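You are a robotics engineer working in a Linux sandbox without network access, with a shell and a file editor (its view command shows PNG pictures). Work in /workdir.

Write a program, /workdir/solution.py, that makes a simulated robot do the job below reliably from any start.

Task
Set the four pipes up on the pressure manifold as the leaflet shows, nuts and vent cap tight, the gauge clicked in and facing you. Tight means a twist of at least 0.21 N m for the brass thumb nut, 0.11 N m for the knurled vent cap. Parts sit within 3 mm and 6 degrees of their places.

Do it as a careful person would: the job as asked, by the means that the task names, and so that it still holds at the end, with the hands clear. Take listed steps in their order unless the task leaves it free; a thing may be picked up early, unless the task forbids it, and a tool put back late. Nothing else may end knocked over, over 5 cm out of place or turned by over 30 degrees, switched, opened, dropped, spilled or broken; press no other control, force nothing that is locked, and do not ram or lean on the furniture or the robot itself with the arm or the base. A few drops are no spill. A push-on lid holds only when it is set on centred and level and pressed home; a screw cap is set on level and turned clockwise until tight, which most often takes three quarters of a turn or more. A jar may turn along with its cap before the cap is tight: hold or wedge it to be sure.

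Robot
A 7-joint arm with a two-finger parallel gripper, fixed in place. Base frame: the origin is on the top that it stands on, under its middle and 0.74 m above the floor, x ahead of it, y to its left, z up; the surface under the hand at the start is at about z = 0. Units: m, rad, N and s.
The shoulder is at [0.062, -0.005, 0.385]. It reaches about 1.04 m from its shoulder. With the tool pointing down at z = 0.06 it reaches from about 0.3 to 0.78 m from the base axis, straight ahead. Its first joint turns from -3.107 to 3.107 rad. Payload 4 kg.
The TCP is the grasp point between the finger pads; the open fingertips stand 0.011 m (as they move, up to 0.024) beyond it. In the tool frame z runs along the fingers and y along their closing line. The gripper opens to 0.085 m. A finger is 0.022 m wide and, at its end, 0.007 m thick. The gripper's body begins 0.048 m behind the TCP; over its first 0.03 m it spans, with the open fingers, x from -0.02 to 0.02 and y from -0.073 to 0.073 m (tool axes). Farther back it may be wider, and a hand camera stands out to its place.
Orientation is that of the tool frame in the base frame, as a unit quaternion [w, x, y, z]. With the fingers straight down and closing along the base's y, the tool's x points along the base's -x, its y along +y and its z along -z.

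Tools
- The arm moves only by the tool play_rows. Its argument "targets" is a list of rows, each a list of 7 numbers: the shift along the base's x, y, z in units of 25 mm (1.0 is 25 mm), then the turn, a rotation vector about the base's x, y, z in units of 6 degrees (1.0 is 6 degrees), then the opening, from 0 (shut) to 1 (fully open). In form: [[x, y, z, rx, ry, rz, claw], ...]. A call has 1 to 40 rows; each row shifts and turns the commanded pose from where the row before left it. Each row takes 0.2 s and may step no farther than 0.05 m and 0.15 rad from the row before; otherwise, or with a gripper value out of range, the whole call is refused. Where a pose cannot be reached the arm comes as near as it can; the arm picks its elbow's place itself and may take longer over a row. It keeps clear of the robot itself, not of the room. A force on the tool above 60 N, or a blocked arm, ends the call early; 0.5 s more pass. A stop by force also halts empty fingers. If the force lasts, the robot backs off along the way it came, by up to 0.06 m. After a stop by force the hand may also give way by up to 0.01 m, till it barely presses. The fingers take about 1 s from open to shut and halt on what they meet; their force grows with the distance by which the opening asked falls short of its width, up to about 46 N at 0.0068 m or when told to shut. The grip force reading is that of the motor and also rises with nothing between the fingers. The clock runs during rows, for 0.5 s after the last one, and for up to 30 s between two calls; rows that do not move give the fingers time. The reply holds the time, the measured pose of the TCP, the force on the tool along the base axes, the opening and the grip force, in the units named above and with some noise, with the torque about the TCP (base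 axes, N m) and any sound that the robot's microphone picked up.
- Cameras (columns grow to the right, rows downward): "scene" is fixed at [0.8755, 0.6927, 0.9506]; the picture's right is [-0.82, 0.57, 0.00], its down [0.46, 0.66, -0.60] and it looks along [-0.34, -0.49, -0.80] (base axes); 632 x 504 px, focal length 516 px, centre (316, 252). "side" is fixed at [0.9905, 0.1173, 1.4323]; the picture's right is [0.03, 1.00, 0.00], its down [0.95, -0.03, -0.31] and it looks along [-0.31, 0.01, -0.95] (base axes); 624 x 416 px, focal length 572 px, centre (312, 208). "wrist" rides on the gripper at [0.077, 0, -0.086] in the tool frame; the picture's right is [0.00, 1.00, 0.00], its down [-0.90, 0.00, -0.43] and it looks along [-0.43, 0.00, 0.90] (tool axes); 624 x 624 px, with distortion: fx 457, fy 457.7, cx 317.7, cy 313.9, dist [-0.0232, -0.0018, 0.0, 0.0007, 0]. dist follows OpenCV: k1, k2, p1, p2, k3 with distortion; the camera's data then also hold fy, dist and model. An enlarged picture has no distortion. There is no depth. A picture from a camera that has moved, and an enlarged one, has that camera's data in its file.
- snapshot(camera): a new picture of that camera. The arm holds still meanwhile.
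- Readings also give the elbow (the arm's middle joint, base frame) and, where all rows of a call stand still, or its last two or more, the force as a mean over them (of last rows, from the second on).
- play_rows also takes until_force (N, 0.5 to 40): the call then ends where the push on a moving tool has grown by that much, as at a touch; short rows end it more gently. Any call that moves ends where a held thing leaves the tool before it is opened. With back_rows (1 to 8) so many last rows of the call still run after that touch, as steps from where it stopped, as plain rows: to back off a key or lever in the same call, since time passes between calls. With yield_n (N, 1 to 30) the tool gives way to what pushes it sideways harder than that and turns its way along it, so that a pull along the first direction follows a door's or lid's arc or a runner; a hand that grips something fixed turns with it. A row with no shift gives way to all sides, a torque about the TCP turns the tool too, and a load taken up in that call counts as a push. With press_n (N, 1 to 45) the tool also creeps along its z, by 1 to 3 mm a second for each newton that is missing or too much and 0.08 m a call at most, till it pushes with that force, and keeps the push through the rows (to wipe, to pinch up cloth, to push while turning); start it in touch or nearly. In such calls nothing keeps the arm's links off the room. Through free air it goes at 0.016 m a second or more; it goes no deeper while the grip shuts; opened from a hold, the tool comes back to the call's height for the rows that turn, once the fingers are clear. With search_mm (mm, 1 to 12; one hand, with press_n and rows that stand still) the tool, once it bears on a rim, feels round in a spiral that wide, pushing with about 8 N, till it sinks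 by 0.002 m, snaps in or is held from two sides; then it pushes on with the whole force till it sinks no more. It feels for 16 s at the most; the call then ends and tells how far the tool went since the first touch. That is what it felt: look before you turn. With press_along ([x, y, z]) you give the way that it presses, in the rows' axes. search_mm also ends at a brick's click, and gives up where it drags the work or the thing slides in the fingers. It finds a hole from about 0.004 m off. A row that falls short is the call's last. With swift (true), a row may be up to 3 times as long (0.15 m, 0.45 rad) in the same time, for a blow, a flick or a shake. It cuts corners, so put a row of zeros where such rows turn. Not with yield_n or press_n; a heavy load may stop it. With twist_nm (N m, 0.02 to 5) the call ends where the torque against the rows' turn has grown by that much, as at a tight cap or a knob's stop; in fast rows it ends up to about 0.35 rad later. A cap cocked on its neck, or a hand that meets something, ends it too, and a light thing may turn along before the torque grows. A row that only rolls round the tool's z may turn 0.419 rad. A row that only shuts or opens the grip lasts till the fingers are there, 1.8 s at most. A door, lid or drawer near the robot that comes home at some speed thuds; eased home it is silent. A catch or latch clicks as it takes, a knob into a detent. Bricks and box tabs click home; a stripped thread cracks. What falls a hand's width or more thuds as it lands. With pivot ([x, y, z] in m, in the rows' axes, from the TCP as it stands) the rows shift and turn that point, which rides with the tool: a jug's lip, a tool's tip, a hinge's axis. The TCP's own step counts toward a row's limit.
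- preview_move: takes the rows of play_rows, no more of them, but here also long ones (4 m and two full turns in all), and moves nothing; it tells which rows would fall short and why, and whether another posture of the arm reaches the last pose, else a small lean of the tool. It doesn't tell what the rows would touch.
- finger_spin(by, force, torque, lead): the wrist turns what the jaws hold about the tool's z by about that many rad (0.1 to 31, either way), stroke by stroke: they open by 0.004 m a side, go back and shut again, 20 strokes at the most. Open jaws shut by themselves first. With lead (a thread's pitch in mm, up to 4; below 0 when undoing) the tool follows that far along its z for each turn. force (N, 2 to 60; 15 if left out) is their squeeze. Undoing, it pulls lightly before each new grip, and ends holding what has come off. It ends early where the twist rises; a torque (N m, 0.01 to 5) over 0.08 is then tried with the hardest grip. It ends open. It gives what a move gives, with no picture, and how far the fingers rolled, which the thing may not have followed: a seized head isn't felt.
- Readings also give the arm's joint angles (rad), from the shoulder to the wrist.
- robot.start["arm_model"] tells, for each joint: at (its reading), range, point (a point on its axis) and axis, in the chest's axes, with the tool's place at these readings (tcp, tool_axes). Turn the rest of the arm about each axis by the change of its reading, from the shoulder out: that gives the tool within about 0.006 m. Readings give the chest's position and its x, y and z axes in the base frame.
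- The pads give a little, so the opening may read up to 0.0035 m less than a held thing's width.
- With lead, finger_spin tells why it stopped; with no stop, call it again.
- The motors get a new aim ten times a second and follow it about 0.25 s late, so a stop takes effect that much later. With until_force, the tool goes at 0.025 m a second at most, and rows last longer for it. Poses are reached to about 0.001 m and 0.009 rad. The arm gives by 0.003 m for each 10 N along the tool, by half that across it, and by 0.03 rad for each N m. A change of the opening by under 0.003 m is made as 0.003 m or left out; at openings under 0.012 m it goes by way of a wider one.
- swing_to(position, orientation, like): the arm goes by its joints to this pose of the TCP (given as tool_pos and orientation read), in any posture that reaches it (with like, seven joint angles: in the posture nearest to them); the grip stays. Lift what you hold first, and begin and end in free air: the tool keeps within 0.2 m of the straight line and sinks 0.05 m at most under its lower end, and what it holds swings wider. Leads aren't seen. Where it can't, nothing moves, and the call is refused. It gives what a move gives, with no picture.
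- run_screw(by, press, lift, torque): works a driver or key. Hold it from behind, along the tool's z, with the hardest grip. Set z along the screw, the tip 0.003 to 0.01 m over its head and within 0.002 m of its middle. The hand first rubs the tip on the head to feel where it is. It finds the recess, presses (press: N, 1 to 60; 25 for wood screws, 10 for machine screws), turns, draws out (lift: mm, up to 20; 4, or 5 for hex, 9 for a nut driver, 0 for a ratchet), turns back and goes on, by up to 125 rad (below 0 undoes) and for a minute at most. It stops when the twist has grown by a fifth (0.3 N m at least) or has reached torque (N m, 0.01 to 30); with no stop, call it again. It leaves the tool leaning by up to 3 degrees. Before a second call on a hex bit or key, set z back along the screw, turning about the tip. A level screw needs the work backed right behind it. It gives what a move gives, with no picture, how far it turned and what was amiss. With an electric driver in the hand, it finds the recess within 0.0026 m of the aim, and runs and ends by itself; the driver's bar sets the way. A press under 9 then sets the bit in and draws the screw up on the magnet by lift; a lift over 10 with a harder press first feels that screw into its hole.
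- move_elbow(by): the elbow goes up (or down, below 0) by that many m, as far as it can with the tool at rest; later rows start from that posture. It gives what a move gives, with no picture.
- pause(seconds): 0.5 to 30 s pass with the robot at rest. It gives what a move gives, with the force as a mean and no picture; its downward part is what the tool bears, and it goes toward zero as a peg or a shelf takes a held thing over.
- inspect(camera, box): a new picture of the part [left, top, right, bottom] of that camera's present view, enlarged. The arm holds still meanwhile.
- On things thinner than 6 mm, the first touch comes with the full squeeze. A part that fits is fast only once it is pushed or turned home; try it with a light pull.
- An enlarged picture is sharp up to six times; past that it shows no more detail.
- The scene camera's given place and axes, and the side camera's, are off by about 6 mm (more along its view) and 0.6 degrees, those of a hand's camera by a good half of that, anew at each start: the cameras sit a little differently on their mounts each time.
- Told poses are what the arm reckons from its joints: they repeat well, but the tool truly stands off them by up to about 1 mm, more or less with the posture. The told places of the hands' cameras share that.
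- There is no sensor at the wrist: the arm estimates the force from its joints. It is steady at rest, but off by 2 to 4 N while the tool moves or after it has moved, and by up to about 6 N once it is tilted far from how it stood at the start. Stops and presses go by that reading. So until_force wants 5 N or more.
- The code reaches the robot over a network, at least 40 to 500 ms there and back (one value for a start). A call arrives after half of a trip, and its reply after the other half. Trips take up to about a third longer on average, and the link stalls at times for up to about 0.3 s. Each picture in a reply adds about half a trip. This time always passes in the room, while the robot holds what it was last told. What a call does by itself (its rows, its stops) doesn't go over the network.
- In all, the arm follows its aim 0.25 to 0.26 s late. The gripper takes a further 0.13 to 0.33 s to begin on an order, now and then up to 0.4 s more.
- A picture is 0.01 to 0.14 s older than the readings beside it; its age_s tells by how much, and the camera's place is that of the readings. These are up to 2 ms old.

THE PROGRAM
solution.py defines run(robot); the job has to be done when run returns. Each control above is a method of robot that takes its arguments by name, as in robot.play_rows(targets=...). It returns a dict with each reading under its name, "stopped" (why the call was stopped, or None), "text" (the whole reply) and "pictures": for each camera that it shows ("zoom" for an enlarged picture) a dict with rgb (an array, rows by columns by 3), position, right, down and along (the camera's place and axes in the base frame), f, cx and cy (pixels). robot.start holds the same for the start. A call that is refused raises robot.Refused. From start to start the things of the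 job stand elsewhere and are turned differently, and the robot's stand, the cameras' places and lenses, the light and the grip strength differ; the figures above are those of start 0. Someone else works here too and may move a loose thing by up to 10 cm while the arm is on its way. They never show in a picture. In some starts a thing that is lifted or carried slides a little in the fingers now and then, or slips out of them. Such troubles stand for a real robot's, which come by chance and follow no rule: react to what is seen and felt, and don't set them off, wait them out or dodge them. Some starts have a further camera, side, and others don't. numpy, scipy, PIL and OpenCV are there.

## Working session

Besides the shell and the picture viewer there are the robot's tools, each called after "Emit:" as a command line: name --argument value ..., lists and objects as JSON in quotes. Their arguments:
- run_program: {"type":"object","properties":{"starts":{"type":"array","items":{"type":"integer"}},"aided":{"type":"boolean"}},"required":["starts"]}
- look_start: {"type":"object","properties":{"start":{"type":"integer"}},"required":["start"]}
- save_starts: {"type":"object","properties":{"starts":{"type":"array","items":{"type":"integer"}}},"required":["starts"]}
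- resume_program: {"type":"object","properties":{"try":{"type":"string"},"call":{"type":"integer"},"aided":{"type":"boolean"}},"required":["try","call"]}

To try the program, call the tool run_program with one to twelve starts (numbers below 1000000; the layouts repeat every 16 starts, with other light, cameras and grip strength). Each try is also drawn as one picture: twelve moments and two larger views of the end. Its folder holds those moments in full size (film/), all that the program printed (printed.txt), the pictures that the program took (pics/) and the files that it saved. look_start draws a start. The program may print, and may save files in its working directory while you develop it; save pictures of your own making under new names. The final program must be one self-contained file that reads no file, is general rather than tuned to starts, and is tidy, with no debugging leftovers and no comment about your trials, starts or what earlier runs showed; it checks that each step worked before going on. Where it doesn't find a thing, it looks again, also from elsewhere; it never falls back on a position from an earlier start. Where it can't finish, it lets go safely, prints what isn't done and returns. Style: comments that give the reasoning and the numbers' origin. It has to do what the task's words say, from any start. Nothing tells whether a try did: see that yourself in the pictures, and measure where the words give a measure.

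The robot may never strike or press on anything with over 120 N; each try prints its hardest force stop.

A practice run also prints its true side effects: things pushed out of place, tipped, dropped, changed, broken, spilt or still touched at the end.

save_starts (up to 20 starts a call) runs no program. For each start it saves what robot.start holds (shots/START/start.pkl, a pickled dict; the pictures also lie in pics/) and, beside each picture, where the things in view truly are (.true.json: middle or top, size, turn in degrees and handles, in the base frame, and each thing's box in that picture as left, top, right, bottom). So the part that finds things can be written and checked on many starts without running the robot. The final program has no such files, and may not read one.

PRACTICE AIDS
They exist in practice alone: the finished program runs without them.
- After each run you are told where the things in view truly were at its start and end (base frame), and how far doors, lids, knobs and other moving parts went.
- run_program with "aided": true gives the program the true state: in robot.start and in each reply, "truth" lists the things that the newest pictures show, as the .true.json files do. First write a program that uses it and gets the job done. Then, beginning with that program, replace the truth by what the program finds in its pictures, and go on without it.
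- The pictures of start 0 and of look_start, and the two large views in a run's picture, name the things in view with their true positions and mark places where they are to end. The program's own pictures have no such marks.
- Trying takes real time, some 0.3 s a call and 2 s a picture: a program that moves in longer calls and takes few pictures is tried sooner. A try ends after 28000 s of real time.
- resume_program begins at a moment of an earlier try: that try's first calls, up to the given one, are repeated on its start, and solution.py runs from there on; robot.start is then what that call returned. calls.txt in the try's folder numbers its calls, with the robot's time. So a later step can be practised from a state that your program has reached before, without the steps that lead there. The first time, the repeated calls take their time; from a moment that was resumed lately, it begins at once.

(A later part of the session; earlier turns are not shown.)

Emit:
run_program --starts '[0]' --aided true

```text
start 0: the program ran to its end; ended at 2 s after 12 calls; force stops 0; side effects: none; picture: runs/002_start0/film.png
truly, at the start (base frame, m): pressure manifold middle [0.507, 0.24, 0.077], turned 90.0 degrees; flat gasket middle [0.605, 0.015, 0.022], turned 90.0 degrees; blue test pipe middle [0.41, -0.096, 0.053], turned 16.0 degrees; brass stopper middle [0.648, -0.236, 0.02], turned 160.0 degrees; flat gasket middle [0.535, 0.015, 0.022], turned 90.0 degrees; green test pipe middle [0.429, -0.226, 0.045], turned 55.0 degrees; brass stopper middle [0.535, -0.06, 0.028], turned 90.0 degrees; flat gasket middle [0.465, 0.015, 0.022], turned 90.0 degrees; black test pipe middle [0.514, -0.256, 0.045], turned 76.0 degrees; brass stopper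 middle [0.473, -0.11, 0.028], turned 39.0 degrees; flat gasket middle [0.395, 0.015, 0.022], turned 90.0 degrees; yellow test pipe middle [0.289, -0.096, 0.015], turned 92.0 degrees; brass stopper middle [0.616, 0.118, 0.02], turned -135.0 degrees; clamp yoke middle [0.526, 0.494, 0.025], turned -178.0 degrees; brass thumb nut middle [0.534, 0.412, 0.008], turned -18.0 degrees; brass thumb nut middle [0.53, 0.545, 0.016], turned -176.0 degrees
truly, at the end (base frame, m): pressure manifold middle [0.507, 0.24, 0.077], turned 90.0 degrees; flat gasket middle [0.605, 0.015, 0.022], turned 90.0 degrees; blue test pipe middle [0.41, -0.096, 0.053], turned 16.0 degrees; brass stopper middle [0.648, -0.236, 0.02], turned 160.0 degrees; flat gasket middle [0.535, 0.015, 0.022], turned 90.0 degrees; green test pipe middle [0.429, -0.226, 0.045], turned 55.0 degrees; brass stopper middle [0.535, -0.06, 0.028], turned 90.0 degrees; flat gasket middle [0.465, 0.015, 0.022], turned 90.0 degrees; black test pipe middle [0.514, -0.256, 0.045], turned 76.0 degrees; brass stopper middle [0.473, -0.11, 0.028], turned 39.0 degrees; flat gasket middle [0.395, 0.015, 0.022], turned 90.0 degrees; yellow test pipe middle [0.289, -0.096, 0.015], turned 92.0 degrees; brass stopper middle [0.616, 0.118, 0.02], turned -135.0 degrees; clamp yoke middle [0.526, 0.494, 0.025], turned -178.0 degrees; brass thumb nut middle [0.534, 0.412, 0.008], turned -18.0 degrees; brass thumb nut middle [0.53, 0.545, 0.016], turned -176.0 degrees
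12]), 'f': 4754.7, 'cx': -503.4, 'cy': 1439.4, 'age_s': 0.08, 'rgb': (416, 624, 3)}
8.32 times; it has an f, cx and cy of its own {'position': array([0.9905, 0.1173, 1.4323]), 'right': array([0.0322, 0.9995, 0.    ]), 'down': array([ 0.9507, -0.0307, -0.3085]), 'along': array([-0.3084,  0.0099, -0.9512]), 'f': 4754.7, 'cx': 328.6, 'cy': 1023.4, 'age_s': 0.107, 'rgb': (416, 624, 3)}
8.32 times; it has an f, cx and cy of its own {'position': array([0.9905, 0.1173, 1.4323]), 'right': array([0.0322, 0.9995, 0.    ]), 'down': array([ 0.9507, -0.0307, -0.3085]), 'along': array([-0.3084,  0.0099, -0.9512]), 'f': 4754.7, 'cx': -129.0, 'cy': 1065.0, 'age_s': 0.087, 'rgb': (416, 624, 3)}
8.32 times; it has an f, cx and cy of its own {'position': array([0.9905, 0.1173, 1.4323]), 'right': array([0.0322, 0.9995, 0.    ]), 'down': array([ 0.9507, -0.0307, -0.3085]), 'along': array([-0.3084,  0.0099, -0.9512]), 'f': 4754.7, 'cx': -503.4, 'cy': 1081.6, 'age_s': 0.091, 'rgb': (416, 624, 3)}
5.20 times; it has an f, cx and cy of its own {'position': array([0.9905, 0.1173, 1.4323]), 'right': array([0.0322, 0.9995, 0.    ]), 'down': array([ 0.9507, -0.0307, -0.3085]), 'along': array([-0.3084,  0.0099, -0.9512]), 'f': 2971.7, 'cx': 114.4, 'cy': 301.6, 'age_s': 0.108, 'rgb': (416, 624, 3)}
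4.16 times; it has an f, cx and cy of its own {'position': array([0.9905, 0.1173, 1.4323]), 'right': array([0.0322, 0.9995, 0.    ]), 'down': array([ 0.9507, -0.0307, -0.3085]), 'along': array([-0.3084,  0.0099, -0.9512]), 'f': 2377.3, 'cx': -366.1, 'cy': 282.9, 'age_s': 0.078, 'rgb': (416, 624, 3)}
2.02 times; it has an f, cx and cy of its own {'position': array([0.8755, 0.6927, 0.9506]), 'right': array([-0.8228,  0.5683,  0.    ]), 'down': array([ 0.4564,  0.6609, -0.5958]), 'along': array([-0.3386, -0.4902, -0.8031]), 'f': 1040.3, 'cx': -4.5, 'cy': 346.8, 'age_s': 0.093, 'rgb': (504, 632, 3)}
4.20 times; it has an f, cx and cy of its own {'position': array([0.8755, 0.6927, 0.9506]), 'right': array([-0.8228,  0.5683,  0.    ]), 'down': array([ 0.4564,  0.6609, -0.5958]), 'along': array([-0.3386, -0.4902, -0.8031]), 'f': 2167.4, 'cx': -288.8, 'cy': 218.4, 'age_s': 0.087, 'rgb': (504, 632, 3)}
6.30 times; it has an f, cx and cy of its own {'position': array([0.8755, 0.6927, 0.9506]), 'right': array([-0.8228,  0.5683,  0.    ]), 'down': array([ 0.4564,  0.6609, -0.5958]), 'along': array([-0.3386, -0.4902, -0.8031]), 'f': 3251.1, 'cx': -843.2, 'cy': -617.4, 'age_s': 0.09, 'rgb': (504, 632, 3)}
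```

```bash
cd /workdir; ls -R runs/002_start0; cat runs/002_start0/calls.txt
```

```text
runs/002_start0:
calls.txt
film
film.png
pics
printed.txt
solution.py

runs/002_start0/film:
00_0s.png
01_0s.png
02_0s.png
03_0s.png
04_0s.png
05_0s.png
06_2s.png
07_2s.png
08_2s.png
09_2s.png
10_2s.png
11_2s.png

runs/002_start0/pics:
000_scene.json
000_scene.png
000_side.json
000_side.png
000_wrist.json
000_wrist.png
001_zoom.json
001_zoom.png
002_zoom.json
002_zoom.png
003_zoom.json
003_zoom.png
004_zoom.json
004_zoom.png
005_zoom.json
005_zoom.png
006_zoom.json
006_zoom.png
007_zoom.json
007_zoom.png
008_zoom.json
008_zoom.png
009_zoom.json
009_zoom.png
010_zoom.json
010_zoom.png
011_zoom.json
011_zoom.png
012_zoom.json
012_zoom.png
1 0.1 s inspect
2 0.2 s inspect
3 0.4 s inspect
4 0.6 s inspect
5 0.7 s inspect
6 0.9 s inspect
7 1.1 s inspect
8 1.2 s inspect
9 1.4 s inspect
10 1.5 s inspect
11 1.7 s inspect
12 1.9 s inspect
```

View /workdir/runs/002_start0/film.png

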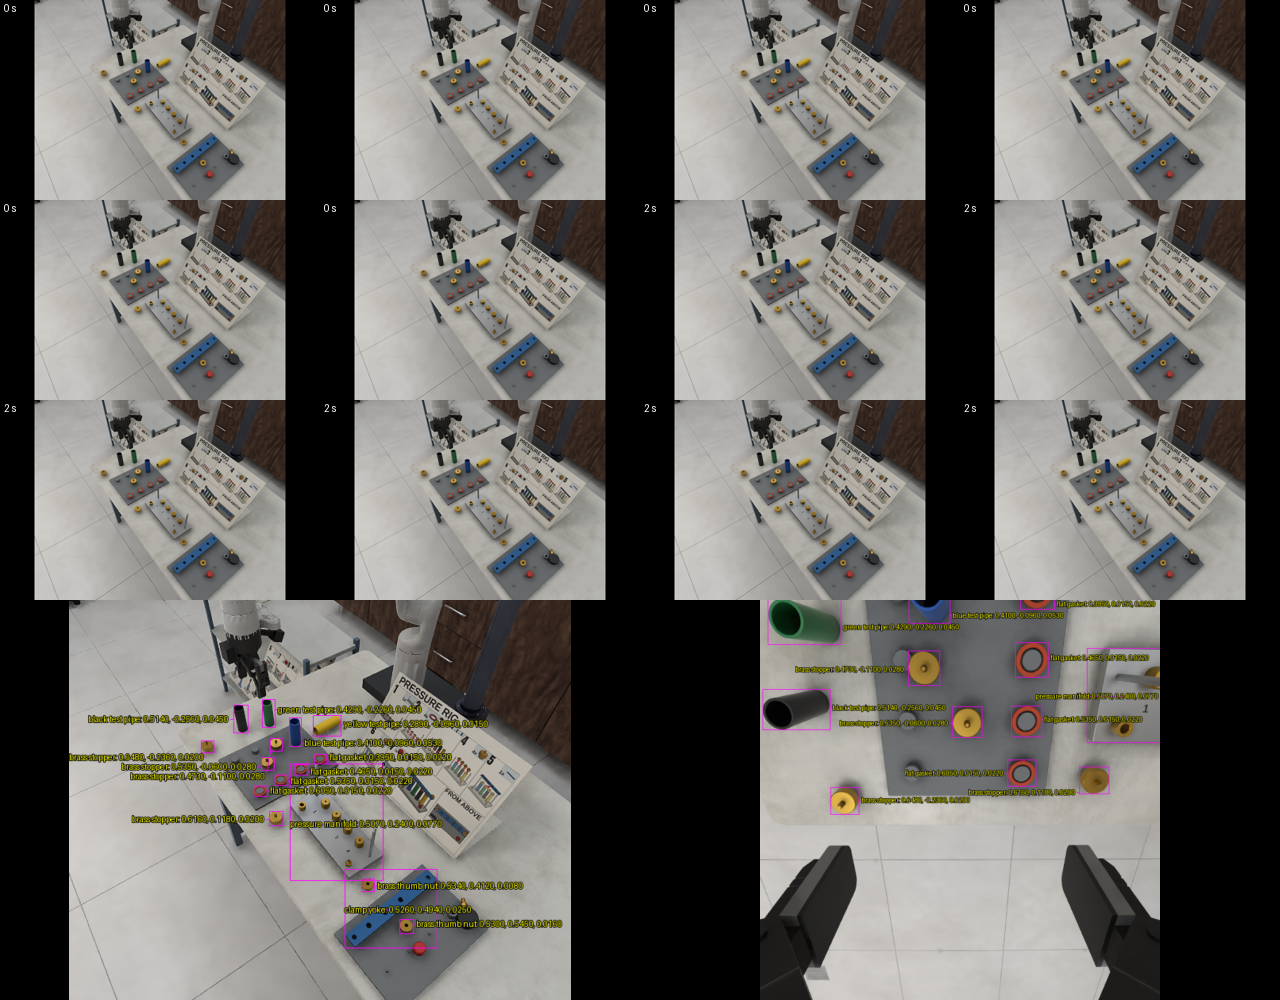

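```bash
cd /workdir; cat > mont.py <<'E'
import sys, cv2, numpy as np
def mont(files, out, cols=2, w=None, label=True):
    ims=[cv2.imread(f) if isinstance(f,str) else f for f in files]
    if w is None: w=max(i.shape[1] for i in ims)
    ims=[cv2.resize(i,(w,int(i.shape[0]*w/i.shape[1])),interpolation=cv2.INTER_AREA if i.shape[1]>w else cv2.INTER_CUBIC) for i in ims]
    h=max(i.shape[0] for i in ims)
    ims=[np.pad(i,((0,h-i.shape[0]),(0,0),(0,0))) for i in ims]
    if label:
        for f,i in zip(files,ims):
            if isinstance(f,str): cv2.putText(i,f.split('/')[-1][:-4],(4,14),0,0.45,(255,0,255),1)
    while len(ims)%cols: ims.append(np.zeros_like(ims[0]))
    cv2.imwrite(out,np.vstack([np.hstack(ims[i:i+cols]) for i in range(0,len(ims),cols)]))
if __name__=='__main__':
    mont(sys.argv[4:],sys.argv[1],int(sys.argv[2]),int(sys.argv[3]))
E
P=runs/002_start0/pics; python3 mont.py dbg/a.png 2 750 $P/00[2-7]_zoom.png; python3 mont.py dbg/b.png 2 632 $P/00[89]_zoom.png $P/01[12]_zoom.png
```

```text
(no output)
```

View /workdir/dbg/a.png

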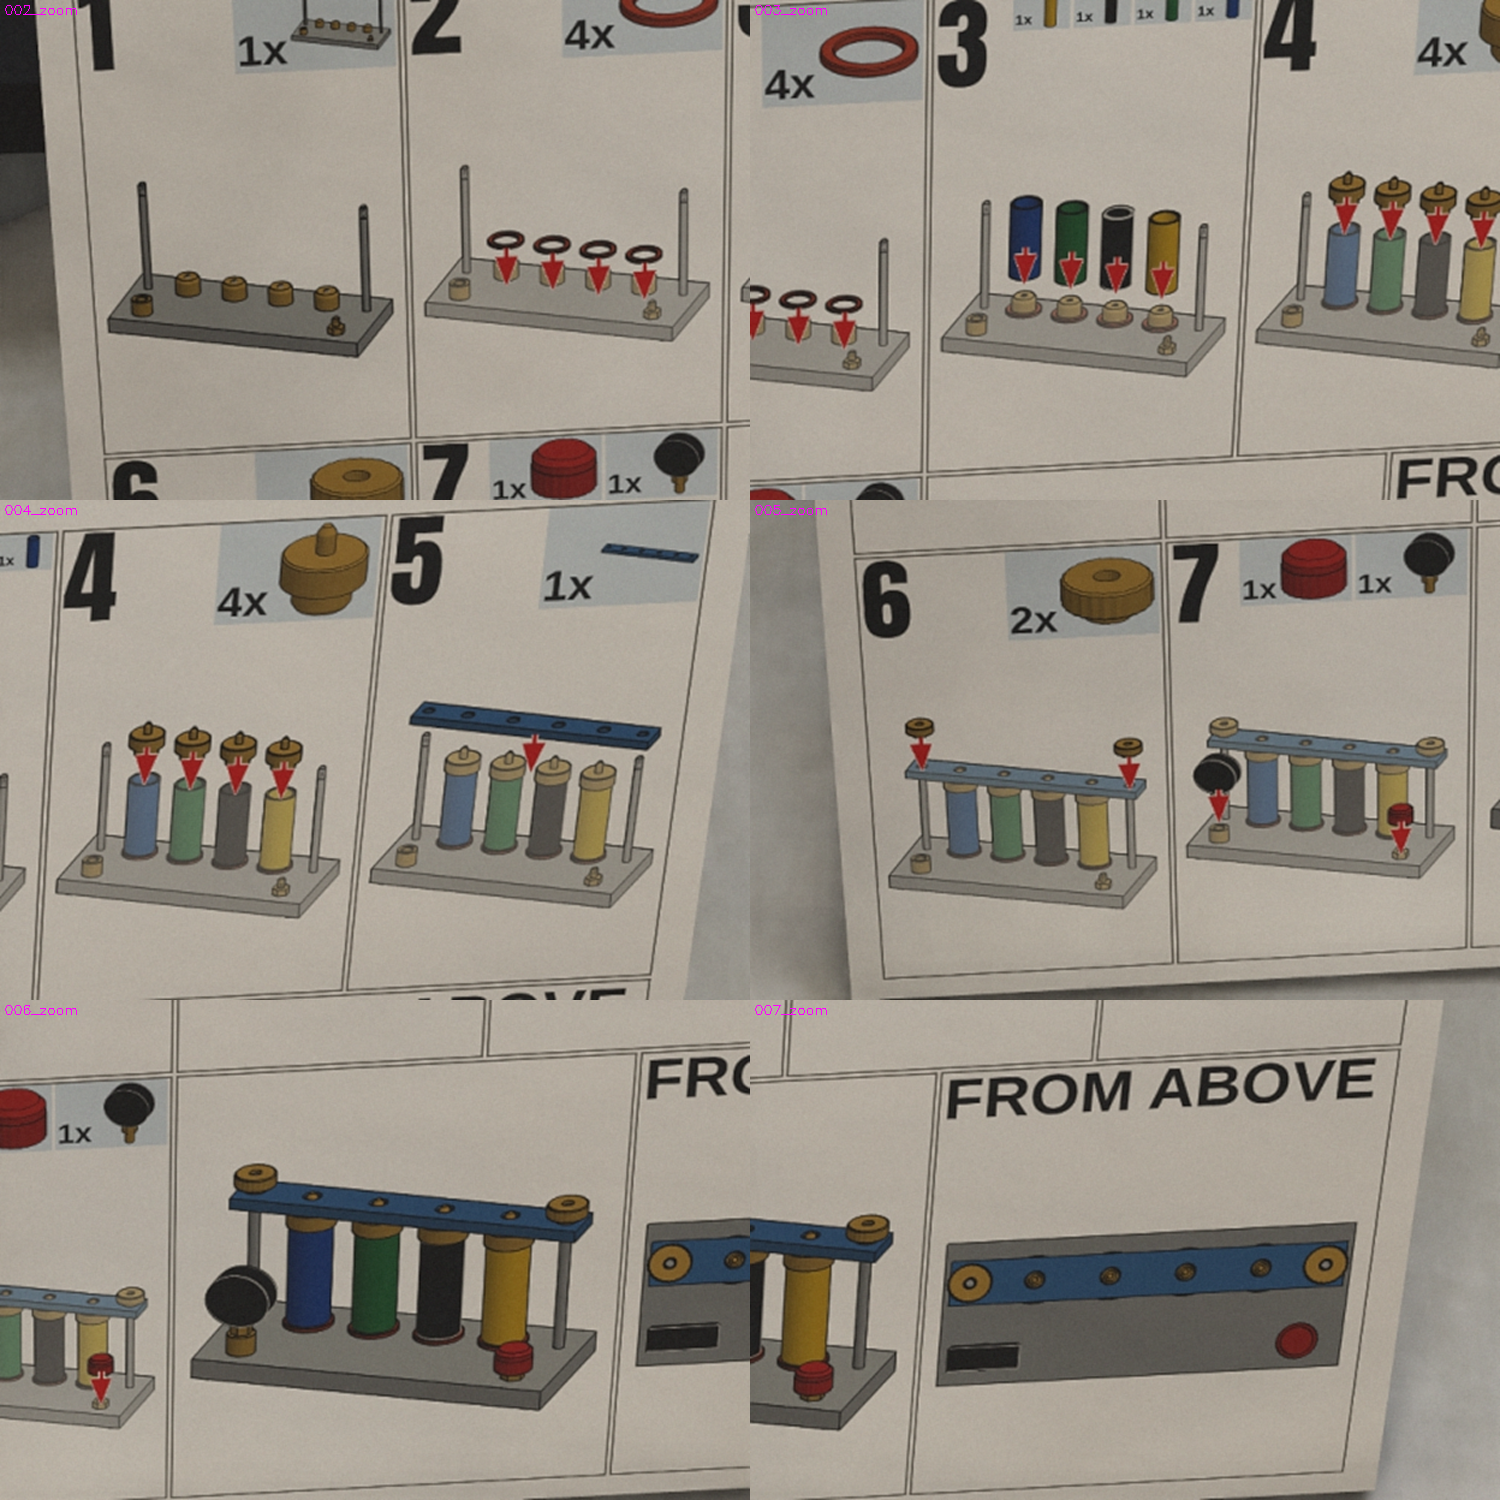

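View /workdir/dbg/b.png

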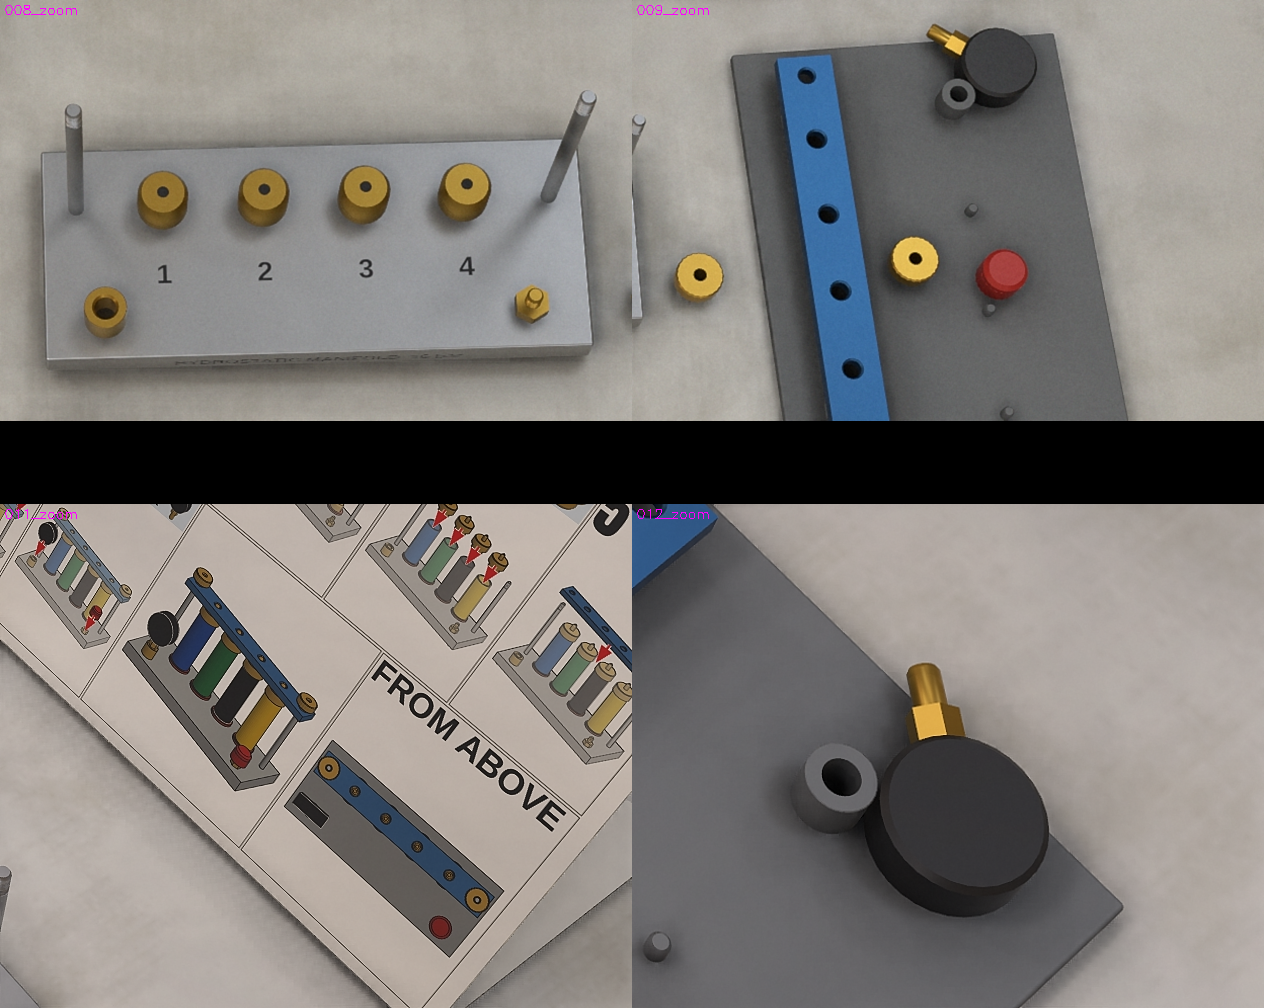

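```bash
cd /workdir
cat > kin0.py <<'E'
import pickle, numpy as np
from scipy.spatial.transform import Rotation as Rot
for i in (0,2,14):
    s=pickle.load(open(f'shots/{i}/start.pkl','rb'))
    m=s['arm_model']
    P=np.array(m['point']);A=np.array(m['axis']);q0=np.array(m['at'])
    def fk(q):
        R=np.eye(3);t=np.zeros(3);pts=[];ax=[]
        for p,a,d in zip(P,A,q-q0):
            pts.append(R@p+t);ax.append(R@a)
            r=Rot.from_rotvec(a/np.linalg.norm(a)*d).as_matrix()
            t=R@(p-r@p)+t;R=R@r
        return np.array(pts),np.array(ax),R@m['tcp']+t,R@np.array(m['tool_axes']).T
    np.set_printoptions(precision=4,suppress=True)
    print(i,q0,s['chest position'],s['chest axes'])
    for x in fk(np.zeros(7)): print(x)
for i in range(16):
    s=pickle.load(open(f'shots/{i}/start.pkl','rb'));print(i,s['joint angles'],s['elbow'],s['chest position'])
E
python3 kin0.py
```

```text
0 [ 0.4077  0.6076  0.9098  1.5366 -0.4962  1.2427 -2.5646] [-0.0001, 0.0001, 0.3846] [[1.0, 0.0, 0.0], [0.0, 1.0, 0.0], [0.0, 0.0, 1.0]]
[[ 0.06    0.     -0.1283]
 [ 0.06   -0.0053  0.    ]
 [ 0.0599 -0.0118  0.2104]
 [ 0.0599 -0.0053  0.4208]
 [ 0.0599  0.001   0.6292]
 [ 0.0599  0.0012  0.7351]
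 [ 0.0599  0.0014  0.9025]]
[[ 0.      0.      1.    ]
 [-0.      1.      0.    ]
 [ 0.0001  0.     -1.    ]
 [-0.      1.     -0.    ]
 [ 0.0001  0.     -1.    ]
 [-0.0001  1.      0.    ]
 [ 0.      0.     -1.    ]]
[0.0599 0.0014 1.0446]
[[-1.      0.0001 -0.    ]
 [-0.0001 -1.     -0.    ]
 [-0.     -0.      1.    ]]
2 [ 0.4452  0.5606 -0.2857  1.5354  0.1719  1.0692  2.3716] [0.0, -0.0001, 0.385] [[1.0, 0.0004, 0.0], [-0.0004, 1.0, 0.0], [0.0, 0.0, 1.0]]
[[ 0.06    0.     -0.1283]
 [ 0.06   -0.0054 -0.    ]
 [ 0.06   -0.0117  0.2104]
 [ 0.0599 -0.0053  0.4208]
 [ 0.0599  0.0011  0.6293]
 [ 0.0599  0.0012  0.7352]
 [ 0.0599  0.0013  0.9027]]
[[ 0.      0.      1.    ]
 [-0.      1.      0.    ]
 [ 0.0001 -0.     -1.    ]
 [-0.0001  1.      0.    ]
 [-0.0001  0.     -1.    ]
 [ 0.      1.      0.    ]
 [-0.      0.     -1.    ]]
[0.0599 0.0013 1.0447]
[[-1.     -0.0001  0.    ]
 [ 0.0001 -1.     -0.    ]
 [ 0.     -0.      1.    ]]
14 [-0.6836  0.5252  0.1066  1.4731 -0.0585  1.147  -2.34  ] [0.0, 0.0, 0.3849] [[1.0, 0.0, 0.0], [0.0, 1.0, 0.0], [0.0, 0.0, 1.0]]
[[ 0.06    0.     -0.1283]
 [ 0.06   -0.0054 -0.    ]
 [ 0.0599 -0.0117  0.2104]
 [ 0.06   -0.0053  0.4208]
 [ 0.06    0.001   0.6292]
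 [ 0.06    0.0012  0.7352]
 [ 0.06    0.0014  0.9027]]
[[ 0.      0.      1.    ]
 [ 0.0001  1.      0.    ]
 [ 0.0001  0.     -1.    ]
 [ 0.      1.      0.    ]
 [-0.     -0.     -1.    ]
 [ 0.0001  1.      0.    ]
 [-0.0001 -0.     -1.    ]]
[0.06   0.0015 1.0447]
[[-1.      0.      0.0001]
 [-0.     -1.      0.    ]
 [ 0.0001  0.      1.    ]]
0 [0.408, 0.607, 0.909, 1.536, -0.496, 1.243, -2.564] [0.2871, 0.0901, 0.7271] [-0.0001, 0.0001, 0.3846]
1 [0.677, 0.784, 1.398, 1.482, -0.771, 1.511, -2.433] [0.3021, 0.1801, 0.678] [0.0002, 0.0, 0.3848]
2 [0.445, 0.56, -0.286, 1.536, 0.173, 1.07, 2.372] [0.263, 0.091, 0.7419] [0.0, -0.0001, 0.385]
3 [-0.257, 0.522, 0.436, 1.496, -0.23, 1.176, -2.41] [0.2631, -0.0592, 0.7479] [-0.0001, -0.0001, 0.3847]
4 [0.756, 0.478, -0.154, 1.745, 0.089, 0.925, 2.196] [0.2041, 0.128, 0.7591] [0.0, -0.0001, 0.3846]
5 [0.068, 0.557, 0.693, 1.522, -0.372, 1.197, -2.454] [0.2859, 0.009, 0.7401] [-0.0002, 0.0, 0.3849]
6 [0.742, 0.59, -0.082, 1.539, 0.052, 1.016, 2.306] [0.236, 0.1541, 0.735] [0.0001, -0.0, 0.3848]
7 [0.487, 0.63, -0.265, 1.506, 0.182, 1.03, 2.344] [0.281, 0.11, 0.726] [0.0002, 0.0, 0.3849]
8 [-0.436, 0.648, -0.948, 1.442, 0.531, 1.319, 2.595] [0.283, -0.1129, 0.724] [-0.0, 0.0002, 0.385]
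9 [0.195, 0.653, 0.827, 1.456, -0.492, 1.248, -2.456] [0.3159, 0.043, 0.716] [-0.0001, -0.0001, 0.3848]
10 [0.204, 0.677, -0.501, 1.429, 0.34, 1.122, 2.381] [0.317, 0.047, 0.7151] [-0.0, -0.0001, 0.3849]
11 [0.494, 0.588, -0.243, 1.55, 0.157, 1.023, 2.363] [0.267, 0.1048, 0.7358] [-0.0001, 0.0001, 0.3847]
12 [0.445, 0.358, -0.267, 1.93, 0.122, 0.869, 2.367] [0.1941, 0.0582, 0.7791] [0.0001, -0.0001, 0.3848]
13 [0.681, 0.586, -0.143, 1.564, 0.094, 0.997, 2.29] [0.244, 0.1421, 0.7359] [0.0, -0.0, 0.3848]
14 [-0.684, 0.525, 0.106, 1.473, -0.059, 1.147, -2.34] [0.221, -0.138, 0.7488] [0.0, 0.0, 0.3849]
15 [-0.426, 0.45, -0.906, 1.969, 0.438, 0.934, 2.438] [0.2188, -0.0808, 0.766] [-0.0, 0.0001, 0.3849]
```

```bash
cd /workdir; cat > xlib.py <<'E'
import numpy as np, pickle, time
from scipy.spatial.transform import Rotation as Rot
np.set_printoptions(precision=4,suppress=True,linewidth=200)
def q2R(q): return Rot.from_quat([q[1],q[2],q[3],q[0]]).as_matrix()
def R2q(R):
    x,y,z,w=Rot.from_matrix(R).as_quat(); return [float(w),float(x),float(y),float(z)]
def rv(v): return Rot.from_rotvec(v).as_matrix()
def down(psi,pitch=0.):
    # tool x (camera side) at azimuth psi ; pitch>0 swings the fingers toward the camera side
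    c,s=np.cos(psi),np.sin(psi)
    R=np.array([[c,s,0],[s,-c,0],[0,0,-1.]]).T
    return R@rv([0,pitch,0])
CAM=np.array([0.077,0,-0.086]); CAMT=np.arctan2(0.4308,0.9025)
def campose(target,dist,psi,lean=0.):
    # camera looks at target from dist; lean = angle of view from vertical (camera displaced toward psi)
    R=down(psi,CAMT-lean)
    al=R@np.array([-0.4308,0,0.9025])
    return np.array(target)-al*dist-R@CAM,R
class X:
    def __init__(s,robot):
        s.r=robot; s.st=robot.start; s.g=min(1,s.st['grip_width']/0.085); s.log=[]
    @property
    def p(s): return np.array(s.st['tool_pos'])
    @property
    def R(s): return q2R(s.st['orientation'])
    def call(s,name,**k):
        t=time.time()
        r=getattr(s.r,name)(**k)
        if 'tool_pos' in r: s.st=r
        s.last=r
        return r
    def brief(s,tag=''):
        r=s.st
        print(tag,'t',r['clock'],'p',r['tool_pos'],'F',r['force'],'T',r['wrist_torque'],'w',r['grip_width'],r['gripper_force'],'q',r['joint angles'],'stop',r['stopped'])
    def move(s,p=None,R=None,g=None,step=0.04,astep=0.13,n=None,rot=None,**k):
        p=s.p if p is None else np.array(p); R=s.R if R is None else R
        if g is not None: s.g=g
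        d=p-s.p; w=Rot.from_matrix(R@s.R.T).as_rotvec() if rot is None else np.array(rot)
        if n is None: n=int(max(1,np.ceil(np.linalg.norm(d)/step),np.ceil(np.linalg.norm(w)/astep)))
        row=[*(d/n/0.025),*(w/n/np.radians(6)),s.g]
        row=[float(x) for x in row]
        while n>0:
            r=s.call('play_rows',targets=[row]*min(n,40),**k); n-=40
            if r['stopped']: break
        return r
    def rel(s,d,**k): return s.move(s.p+np.array(d),**k)
    def grip(s,w):
        s.g=float(np.clip(w/0.085,0,1)); return s.call('play_rows',targets=[[0,0,0,0,0,0,s.g]])
    def keep(s,r,tag):
        for k,v in r['pictures'].items():
            s.log.append(dict(tag=tag,cam=k,pic=v,p=s.p,R=s.R,q=s.st['joint angles'],w=s.st['grip_width'],truth=r.get('truth')))
        pickle.dump(s.log,open('log.pkl','wb'))
        return v
    def snap(s,cam='wrist',tag=''): return s.keep(s.call('snapshot',camera=cam),tag)
    def zoom(s,box,cam='wrist',tag=''): return s.keep(s.call('inspect',camera=cam,box=[int(b) for b in box]),tag)
    def zoomat(s,P,half,cam='wrist',tag=''):
        c=s.st0['pictures'][cam] if hasattr(s,'st0') else s.r.start['pictures'][cam]
        if cam=='wrist':
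            Rc=s.R@np.array([[0,1,0],[-0.9025,0,-0.4308],[-0.4308,0,0.9025]]).T; pos=s.p+s.R@CAM
        else: Rc=np.array([c['right'],c['down'],c['along']]).T; pos=c['position']
        x=Rc.T@(np.array(P)-pos); u=c['cx']+c['f']*x[0]/x[2]; v=c['cy']+c['f']*x[1]/x[2]; h=half*c['f']/x[2]
        return s.zoom([u-h,v-h,u+h,v+h],cam,tag)
E
cat > solution.py <<'E'
import sys; sys.path.insert(0,'/workdir')
from xlib import *
def run(robot):
    x=X(robot); t0=time.time()
    x.move([0.5,-0.07,0.36]); x.brief(); print(x.last['text'], x.last.keys(), x.last['pictures'].keys())
    x.move(rot=[0,0,np.pi]); x.brief()
    x.move(*campose([0.5,-0.12,0],0.55,0)); x.brief(); x.snap(tag='survey'); print(x.last['text'],x.last.keys())
    x.move(*campose([0.5,0.24,0],0.55,0)); x.brief(); x.snap(tag='survey')
    x.move(*campose([0.5,0.58,0],0.55,0.5)); x.brief(); x.snap(tag='survey')
    print(time.time()-t0)
    x.move(*campose([0.5,0.24,0.02],0.36,0,0.4)); x.brief(); x.snap(tag='man')
    x.zoomat([0.537,0.135,0.03],0.025,tag='socket'); x.zoomat([0.537,0.345,0.03],0.025,tag='vent'); x.zoomat([0.485,0.215,0.03],0.025,tag='port');x.zoomat([0.485,0.122,0.14],0.025,tag='stud')
    x.move(*campose([0.25,0.24,0.12],0.40,0,0.8)); x.brief(); x.snap(tag='leaf')
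    x.zoom([160,260,360,460],tag='leaf');x.zoom([300,260,500,460],tag='leaf')
    for cam in('scene','side'): x.zoomat(x.p-x.R[:,2]*0.09,0.16,cam,tag='hand')
    print(time.time()-t0)
E
```

```text
(no output)
```

Emit:
run_program --starts '[0]' --aided true

```text
start 0: the program ran to its end; ended at 19 s after 20 calls; force stops 0; side effects: none; picture: runs/003_start0/film.png
truly, at the start (base frame, m): pressure manifold middle [0.507, 0.24, 0.077], turned 90.0 degrees; flat gasket middle [0.605, 0.015, 0.022], turned 90.0 degrees; blue test pipe middle [0.41, -0.096, 0.053], turned 16.0 degrees; brass stopper middle [0.648, -0.236, 0.02], turned 160.0 degrees; flat gasket middle [0.535, 0.015, 0.022], turned 90.0 degrees; green test pipe middle [0.429, -0.226, 0.045], turned 55.0 degrees; brass stopper middle [0.535, -0.06, 0.028], turned 90.0 degrees; flat gasket middle [0.465, 0.015, 0.022], turned 90.0 degrees; black test pipe middle [0.514, -0.256, 0.045], turned 76.0 degrees; brass stopper middle [0.473, -0.11, 0.028], turned 39.0 degrees; flat gasket middle [0.395, 0.015, 0.022], turned 90.0 degrees; yellow test pipe middle [0.289, -0.096, 0.015], turned 92.0 degrees; brass stopper middle [0.616, 0.118, 0.02], turned -135.0 degrees; clamp yoke middle [0.526, 0.494, 0.025], turned -178.0 degrees; brass thumb nut middle [0.534, 0.412, 0.008], turned -18.0 degrees; brass thumb nut middle [0.53, 0.545, 0.016], turned -176.0 degrees
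truly, at the end (base frame, m): pressure manifold middle [0.507, 0.24, 0.077], turned 90.0 degrees; flat gasket middle [0.605, 0.015, 0.022], turned 90.0 degrees; blue test pipe middle [0.41, -0.096, 0.053], turned 16.0 degrees; brass stopper middle [0.648, -0.236, 0.02], turned 160.0 degrees; flat gasket middle [0.535, 0.015, 0.022], turned 90.0 degrees; green test pipe middle [0.429, -0.226, 0.045], turned 55.0 degrees; brass stopper middle [0.535, -0.06, 0.028], turned 90.0 degrees; flat gasket middle [0.465, 0.015, 0.022], turned 90.0 degrees; black test pipe middle [0.514, -0.256, 0.045], turned 76.0 degrees; brass stopper middle [0.473, -0.11, 0.028], turned 39.0 degrees; flat gasket middle [0.395, 0.015, 0.022], turned 90.0 degrees; yellow test pipe middle [0.289, -0.096, 0.015], turned 92.0 degrees; brass stopper middle [0.616, 0.118, 0.02], turned -135.0 degrees; clamp yoke middle [0.526, 0.494, 0.025], turned -178.0 degrees; brass thumb nut middle [0.534, 0.412, 0.008], turned -18.0 degrees; brass thumb nut middle [0.53, 0.545, 0.016], turned -176.0 degrees
 t 1.0 p [0.4997, -0.0697, 0.36] F [1.3, 0.6, 0.1] T [-0.04, 0.13, -0.03] w 0.0851 0.1 q [0.476, 0.473, 0.969, 1.585, -0.403, 1.295, -2.59] stop None
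clock: 1.0
tool_pos: [0.4997, -0.0697, 0.36]
orientation: [0.001, 0.0, 1.0, 0.0]
force: [1.3, 0.6, 0.1]
wrist_torque: [-0.04, 0.13, -0.03]
grip_width: 0.0851
gripper_force: 0.1
joint angles: [0.476, 0.473, 0.969, 1.585, -0.403, 1.295, -2.59]
elbow: [0.238, 0.083, 0.757]
joints allow a turn about the tool's z of: [1.047, -6.283]
chest position: [-0.0001, 0.0001, 0.3846]
chest axes: [[1.0, 0.0, 0.0], [0.0, 1.0, 0.0], [0.0, 0.0, 1.0]] dict_keys(['stopped', 'text', 'clock', 'tool_pos', 'orientation', 'force', 'wrist_torque', 'grip_width', 'gripper_force', 'joint angles', 'elbow', "joints allow a turn about the tool's z of", 'chest position', 'chest axes', 'truth', 'pictures']) dict_keys([])
 t 6.6 p [0.4999, -0.0701, 0.3598] F [1.1, 1.1, -1.2] T [-0.1, 0.09, -0.01] w 0.0851 0.1 q [-0.002, 0.367, 0.225, 1.562, -0.082, 1.223, 0.237] stop None
 t 8.1 p [0.4673, -0.1205, 0.4395] F [0.6, -0.1, 0.4] T [0.17, 0.16, -0.01] w 0.0851 0.2 q [-0.147, -0.016, 0.272, 1.866, -0.227, 0.89, 0.529] stop None
taken dict_keys(['stopped', 'text', 'taken', 'truth', 'pictures'])
 t 10.9 p [0.4672, 0.2405, 0.4391] F [1.4, 0.6, -0.4] T [0.04, 0.23, -0.04] w 0.0851 0.1 q [0.415, 0.166, -0.356, 1.681, 0.428, 1.012, -0.93] stop None
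 t 13.5 p [0.4729, 0.5636, 0.4387] F [0.9, -0.7, -0.1] T [0.26, 0.13, 0.06] w 0.0851 0.2 q [0.866, 0.728, -0.438, 0.838, 0.576, 1.285, -0.728] stop None
11.225247144699097
 t 16.3 p [0.5664, 0.2392, 0.2623] F [0.2, -0.5, 0.0] T [0.18, 0.11, -0.12] w 0.0851 0.2 q [0.23, 0.721, -0.4, 1.342, 0.318, 1.094, -0.675] stop None
 t 18.5 p [0.4343, 0.2411, 0.3458] F [1.2, 0.1, -2.3] T [0.08, 0.21, -0.05] w 0.0851 0.0 q [0.19, 0.66, -0.517, 1.265, 0.101, 1.571, -0.665] stop None
20.268062829971313
```

```bash
cd /workdir; P=runs/003_start0/pics; ls runs/003_start0 $P | grep -v json; python3 mont.py dbg/a.png 2 624 $P/00[1-4]_*.png;  python3 mont.py dbg/b.png 2 624 $P/00[5-8]_*.png; python3 mont.py dbg/c.png 3 560 $P/009_*.png $P/01*png
```

```text
runs/003_start0:
calls.txt
film
film.png
log.pkl
pics
printed.txt
solution.py

runs/003_start0/pics:
000_scene.png
000_side.png
000_wrist.png
005_wrist.png
007_wrist.png
010_wrist.png
012_wrist.png
013_zoom.png
014_zoom.png
015_zoom.png
016_zoom.png
019_wrist.png
020_zoom.png
021_zoom.png
022_zoom.png
023_zoom.png[ WARN:0@0.011] global loadsave.cpp:275 findDecoder imread_('runs/003_start0/pics/00[1-4]_*.png'): can't open/read file: check file path/integrity
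Traceback (most recent call last):
  File "/workdir/mont.py", line 14, in <module>
    mont(sys.argv[4:],sys.argv[1],int(sys.argv[2]),int(sys.argv[3]))
    ~~~~^^^^^^^^^^^^^^^^^^^^^^^^^^^^^^^^^^^^^^^^^^^^^^^^^^^^^^^^^^^^
  File "/workdir/mont.py", line 5, in mont
    ims=[cv2.resize(i,(w,int(i.shape[0]*w/i.shape[1])),interpolation=cv2.INTER_AREA if i.shape[1]>w else cv2.INTER_CUBIC) for i in ims]
                             ^^^^^^^
AttributeError: 'NoneType' object has no attribute 'shape'
[ WARN:0@0.008] global loadsave.cpp:275 findDecoder imread_('runs/003_start0/pics/009_*.png'): can't open/read file: check file path/integrity
Traceback (most recent call last):
  File "/workdir/mont.py", line 14, in <module>
    mont(sys.argv[4:],sys.argv[1],int(sys.argv[2]),int(sys.argv[3]))
    ~~~~^^^^^^^^^^^^^^^^^^^^^^^^^^^^^^^^^^^^^^^^^^^^^^^^^^^^^^^^^^^^
  File "/workdir/mont.py", line 5, in mont
    ims=[cv2.resize(i,(w,int(i.shape[0]*w/i.shape[1])),interpolation=cv2.INTER_AREA if i.shape[1]>w else cv2.INTER_CUBIC) for i in ims]
                             ^^^^^^^
AttributeError: 'NoneType' object has no attribute 'shape'
```

View /workdir/dbg/a.png

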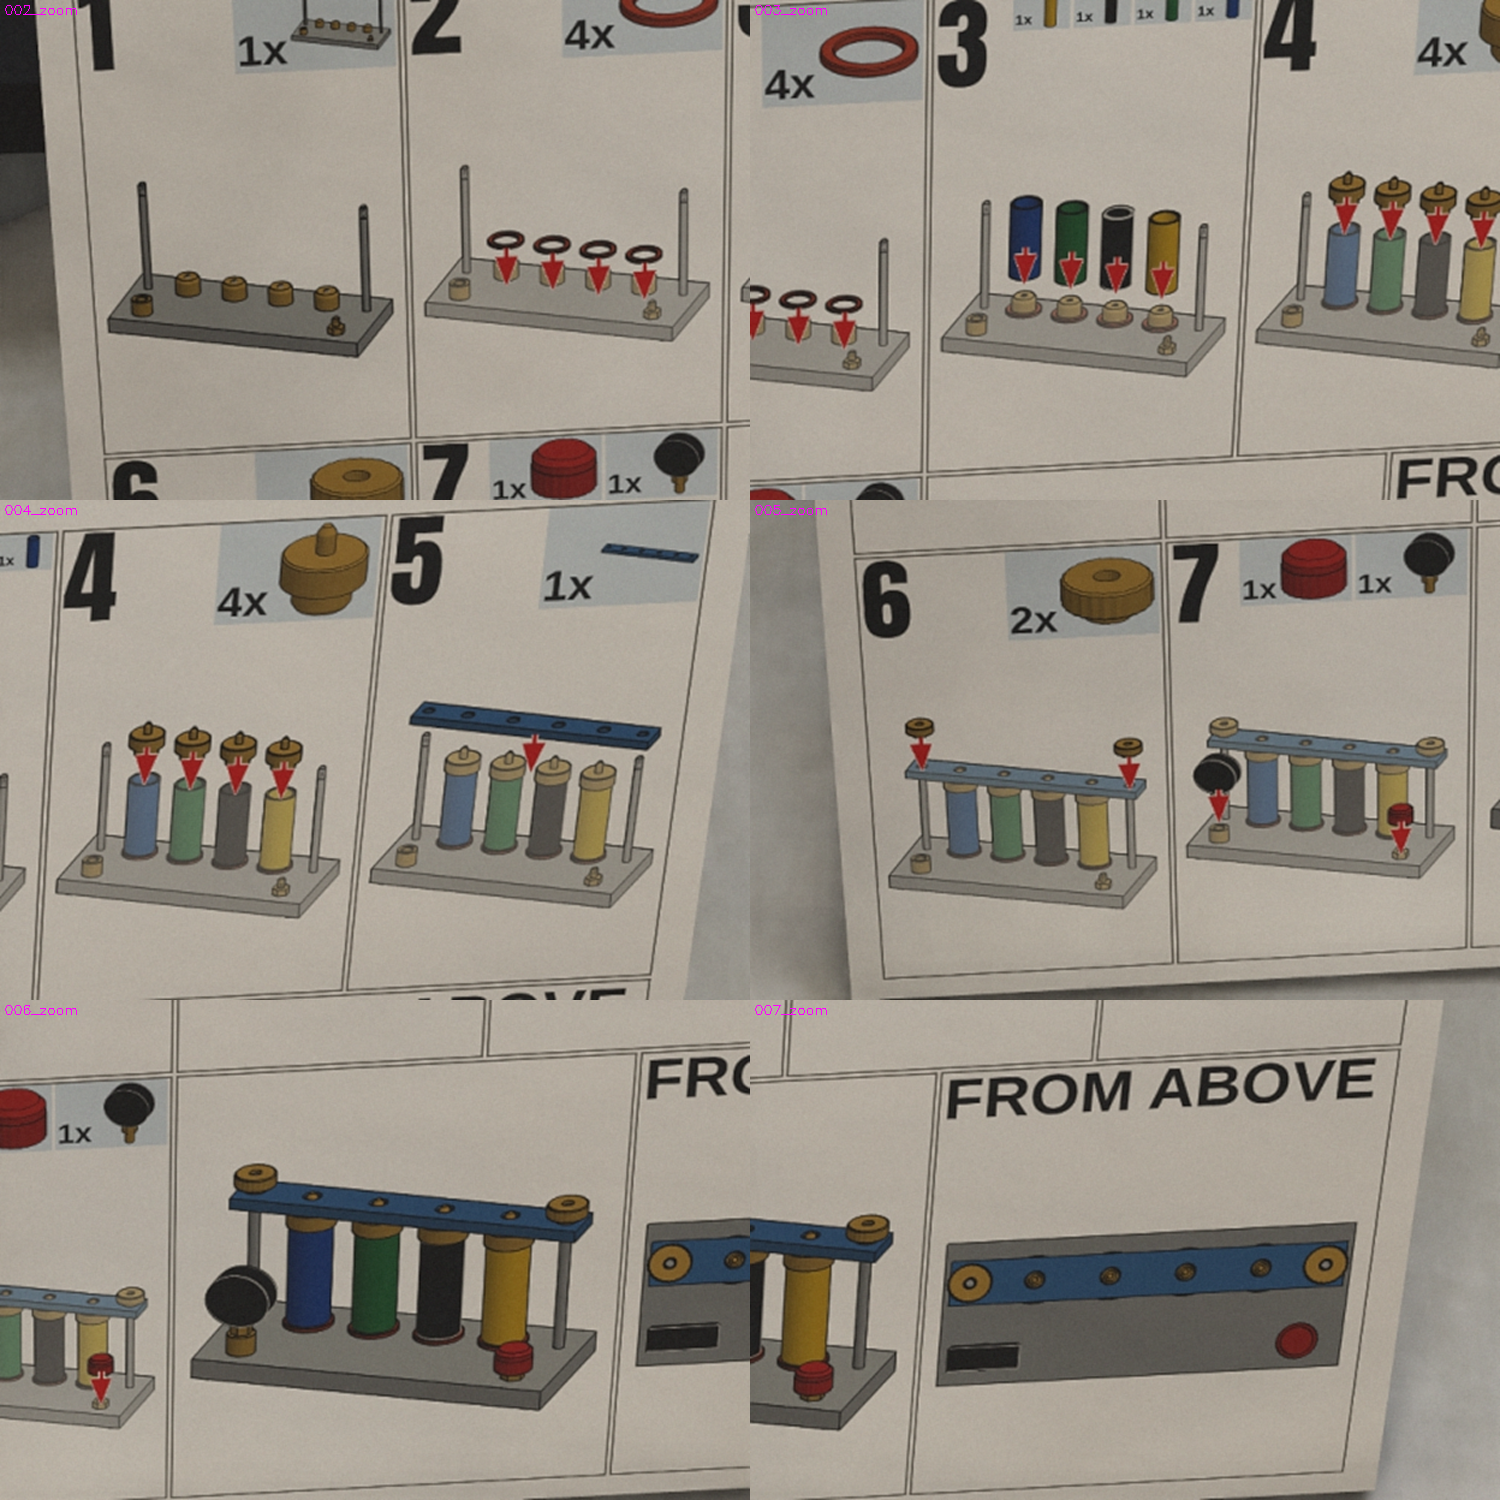

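View /workdir/dbg/b.png

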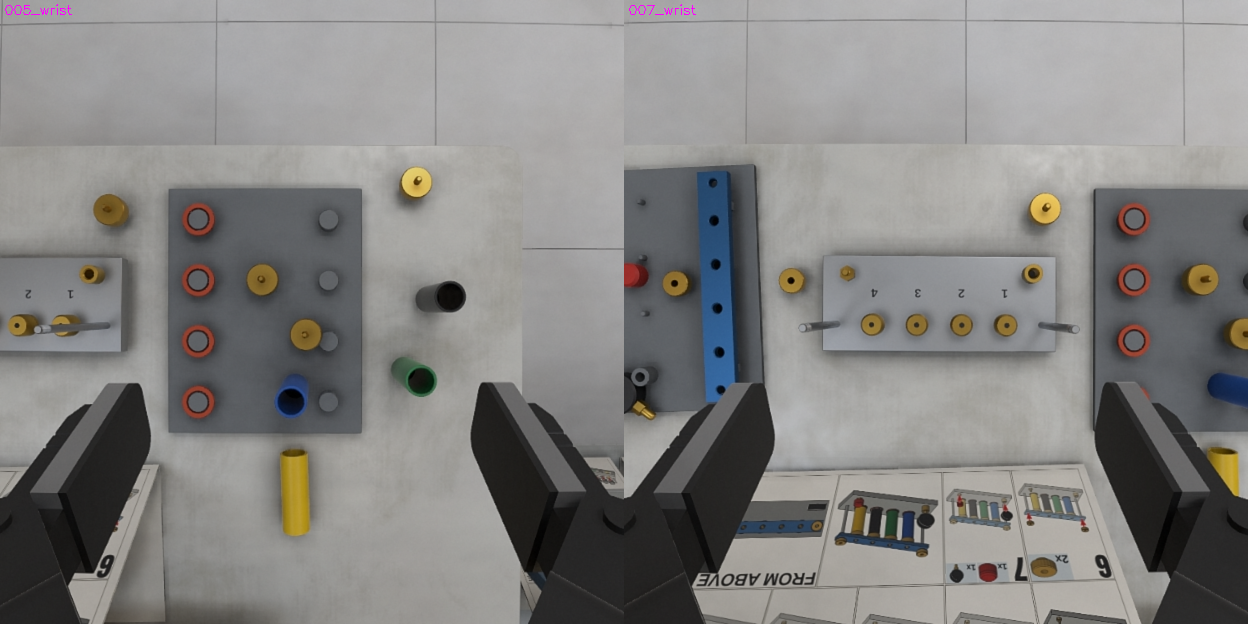

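View /workdir/dbg/c.png

```text
The path /workdir/dbg/c.png does not exist. Please provide a valid path.
```

```bash
cd /workdir; P=runs/003_start0/pics; python3 mont.py dbg/a.png 3 500 $P/012_*.png $P/01[3-6]*.png $P/019*.png;  python3 mont.py dbg/b.png 2 624 $P/02[0-3]_*.png
```

```text
(no output)
```

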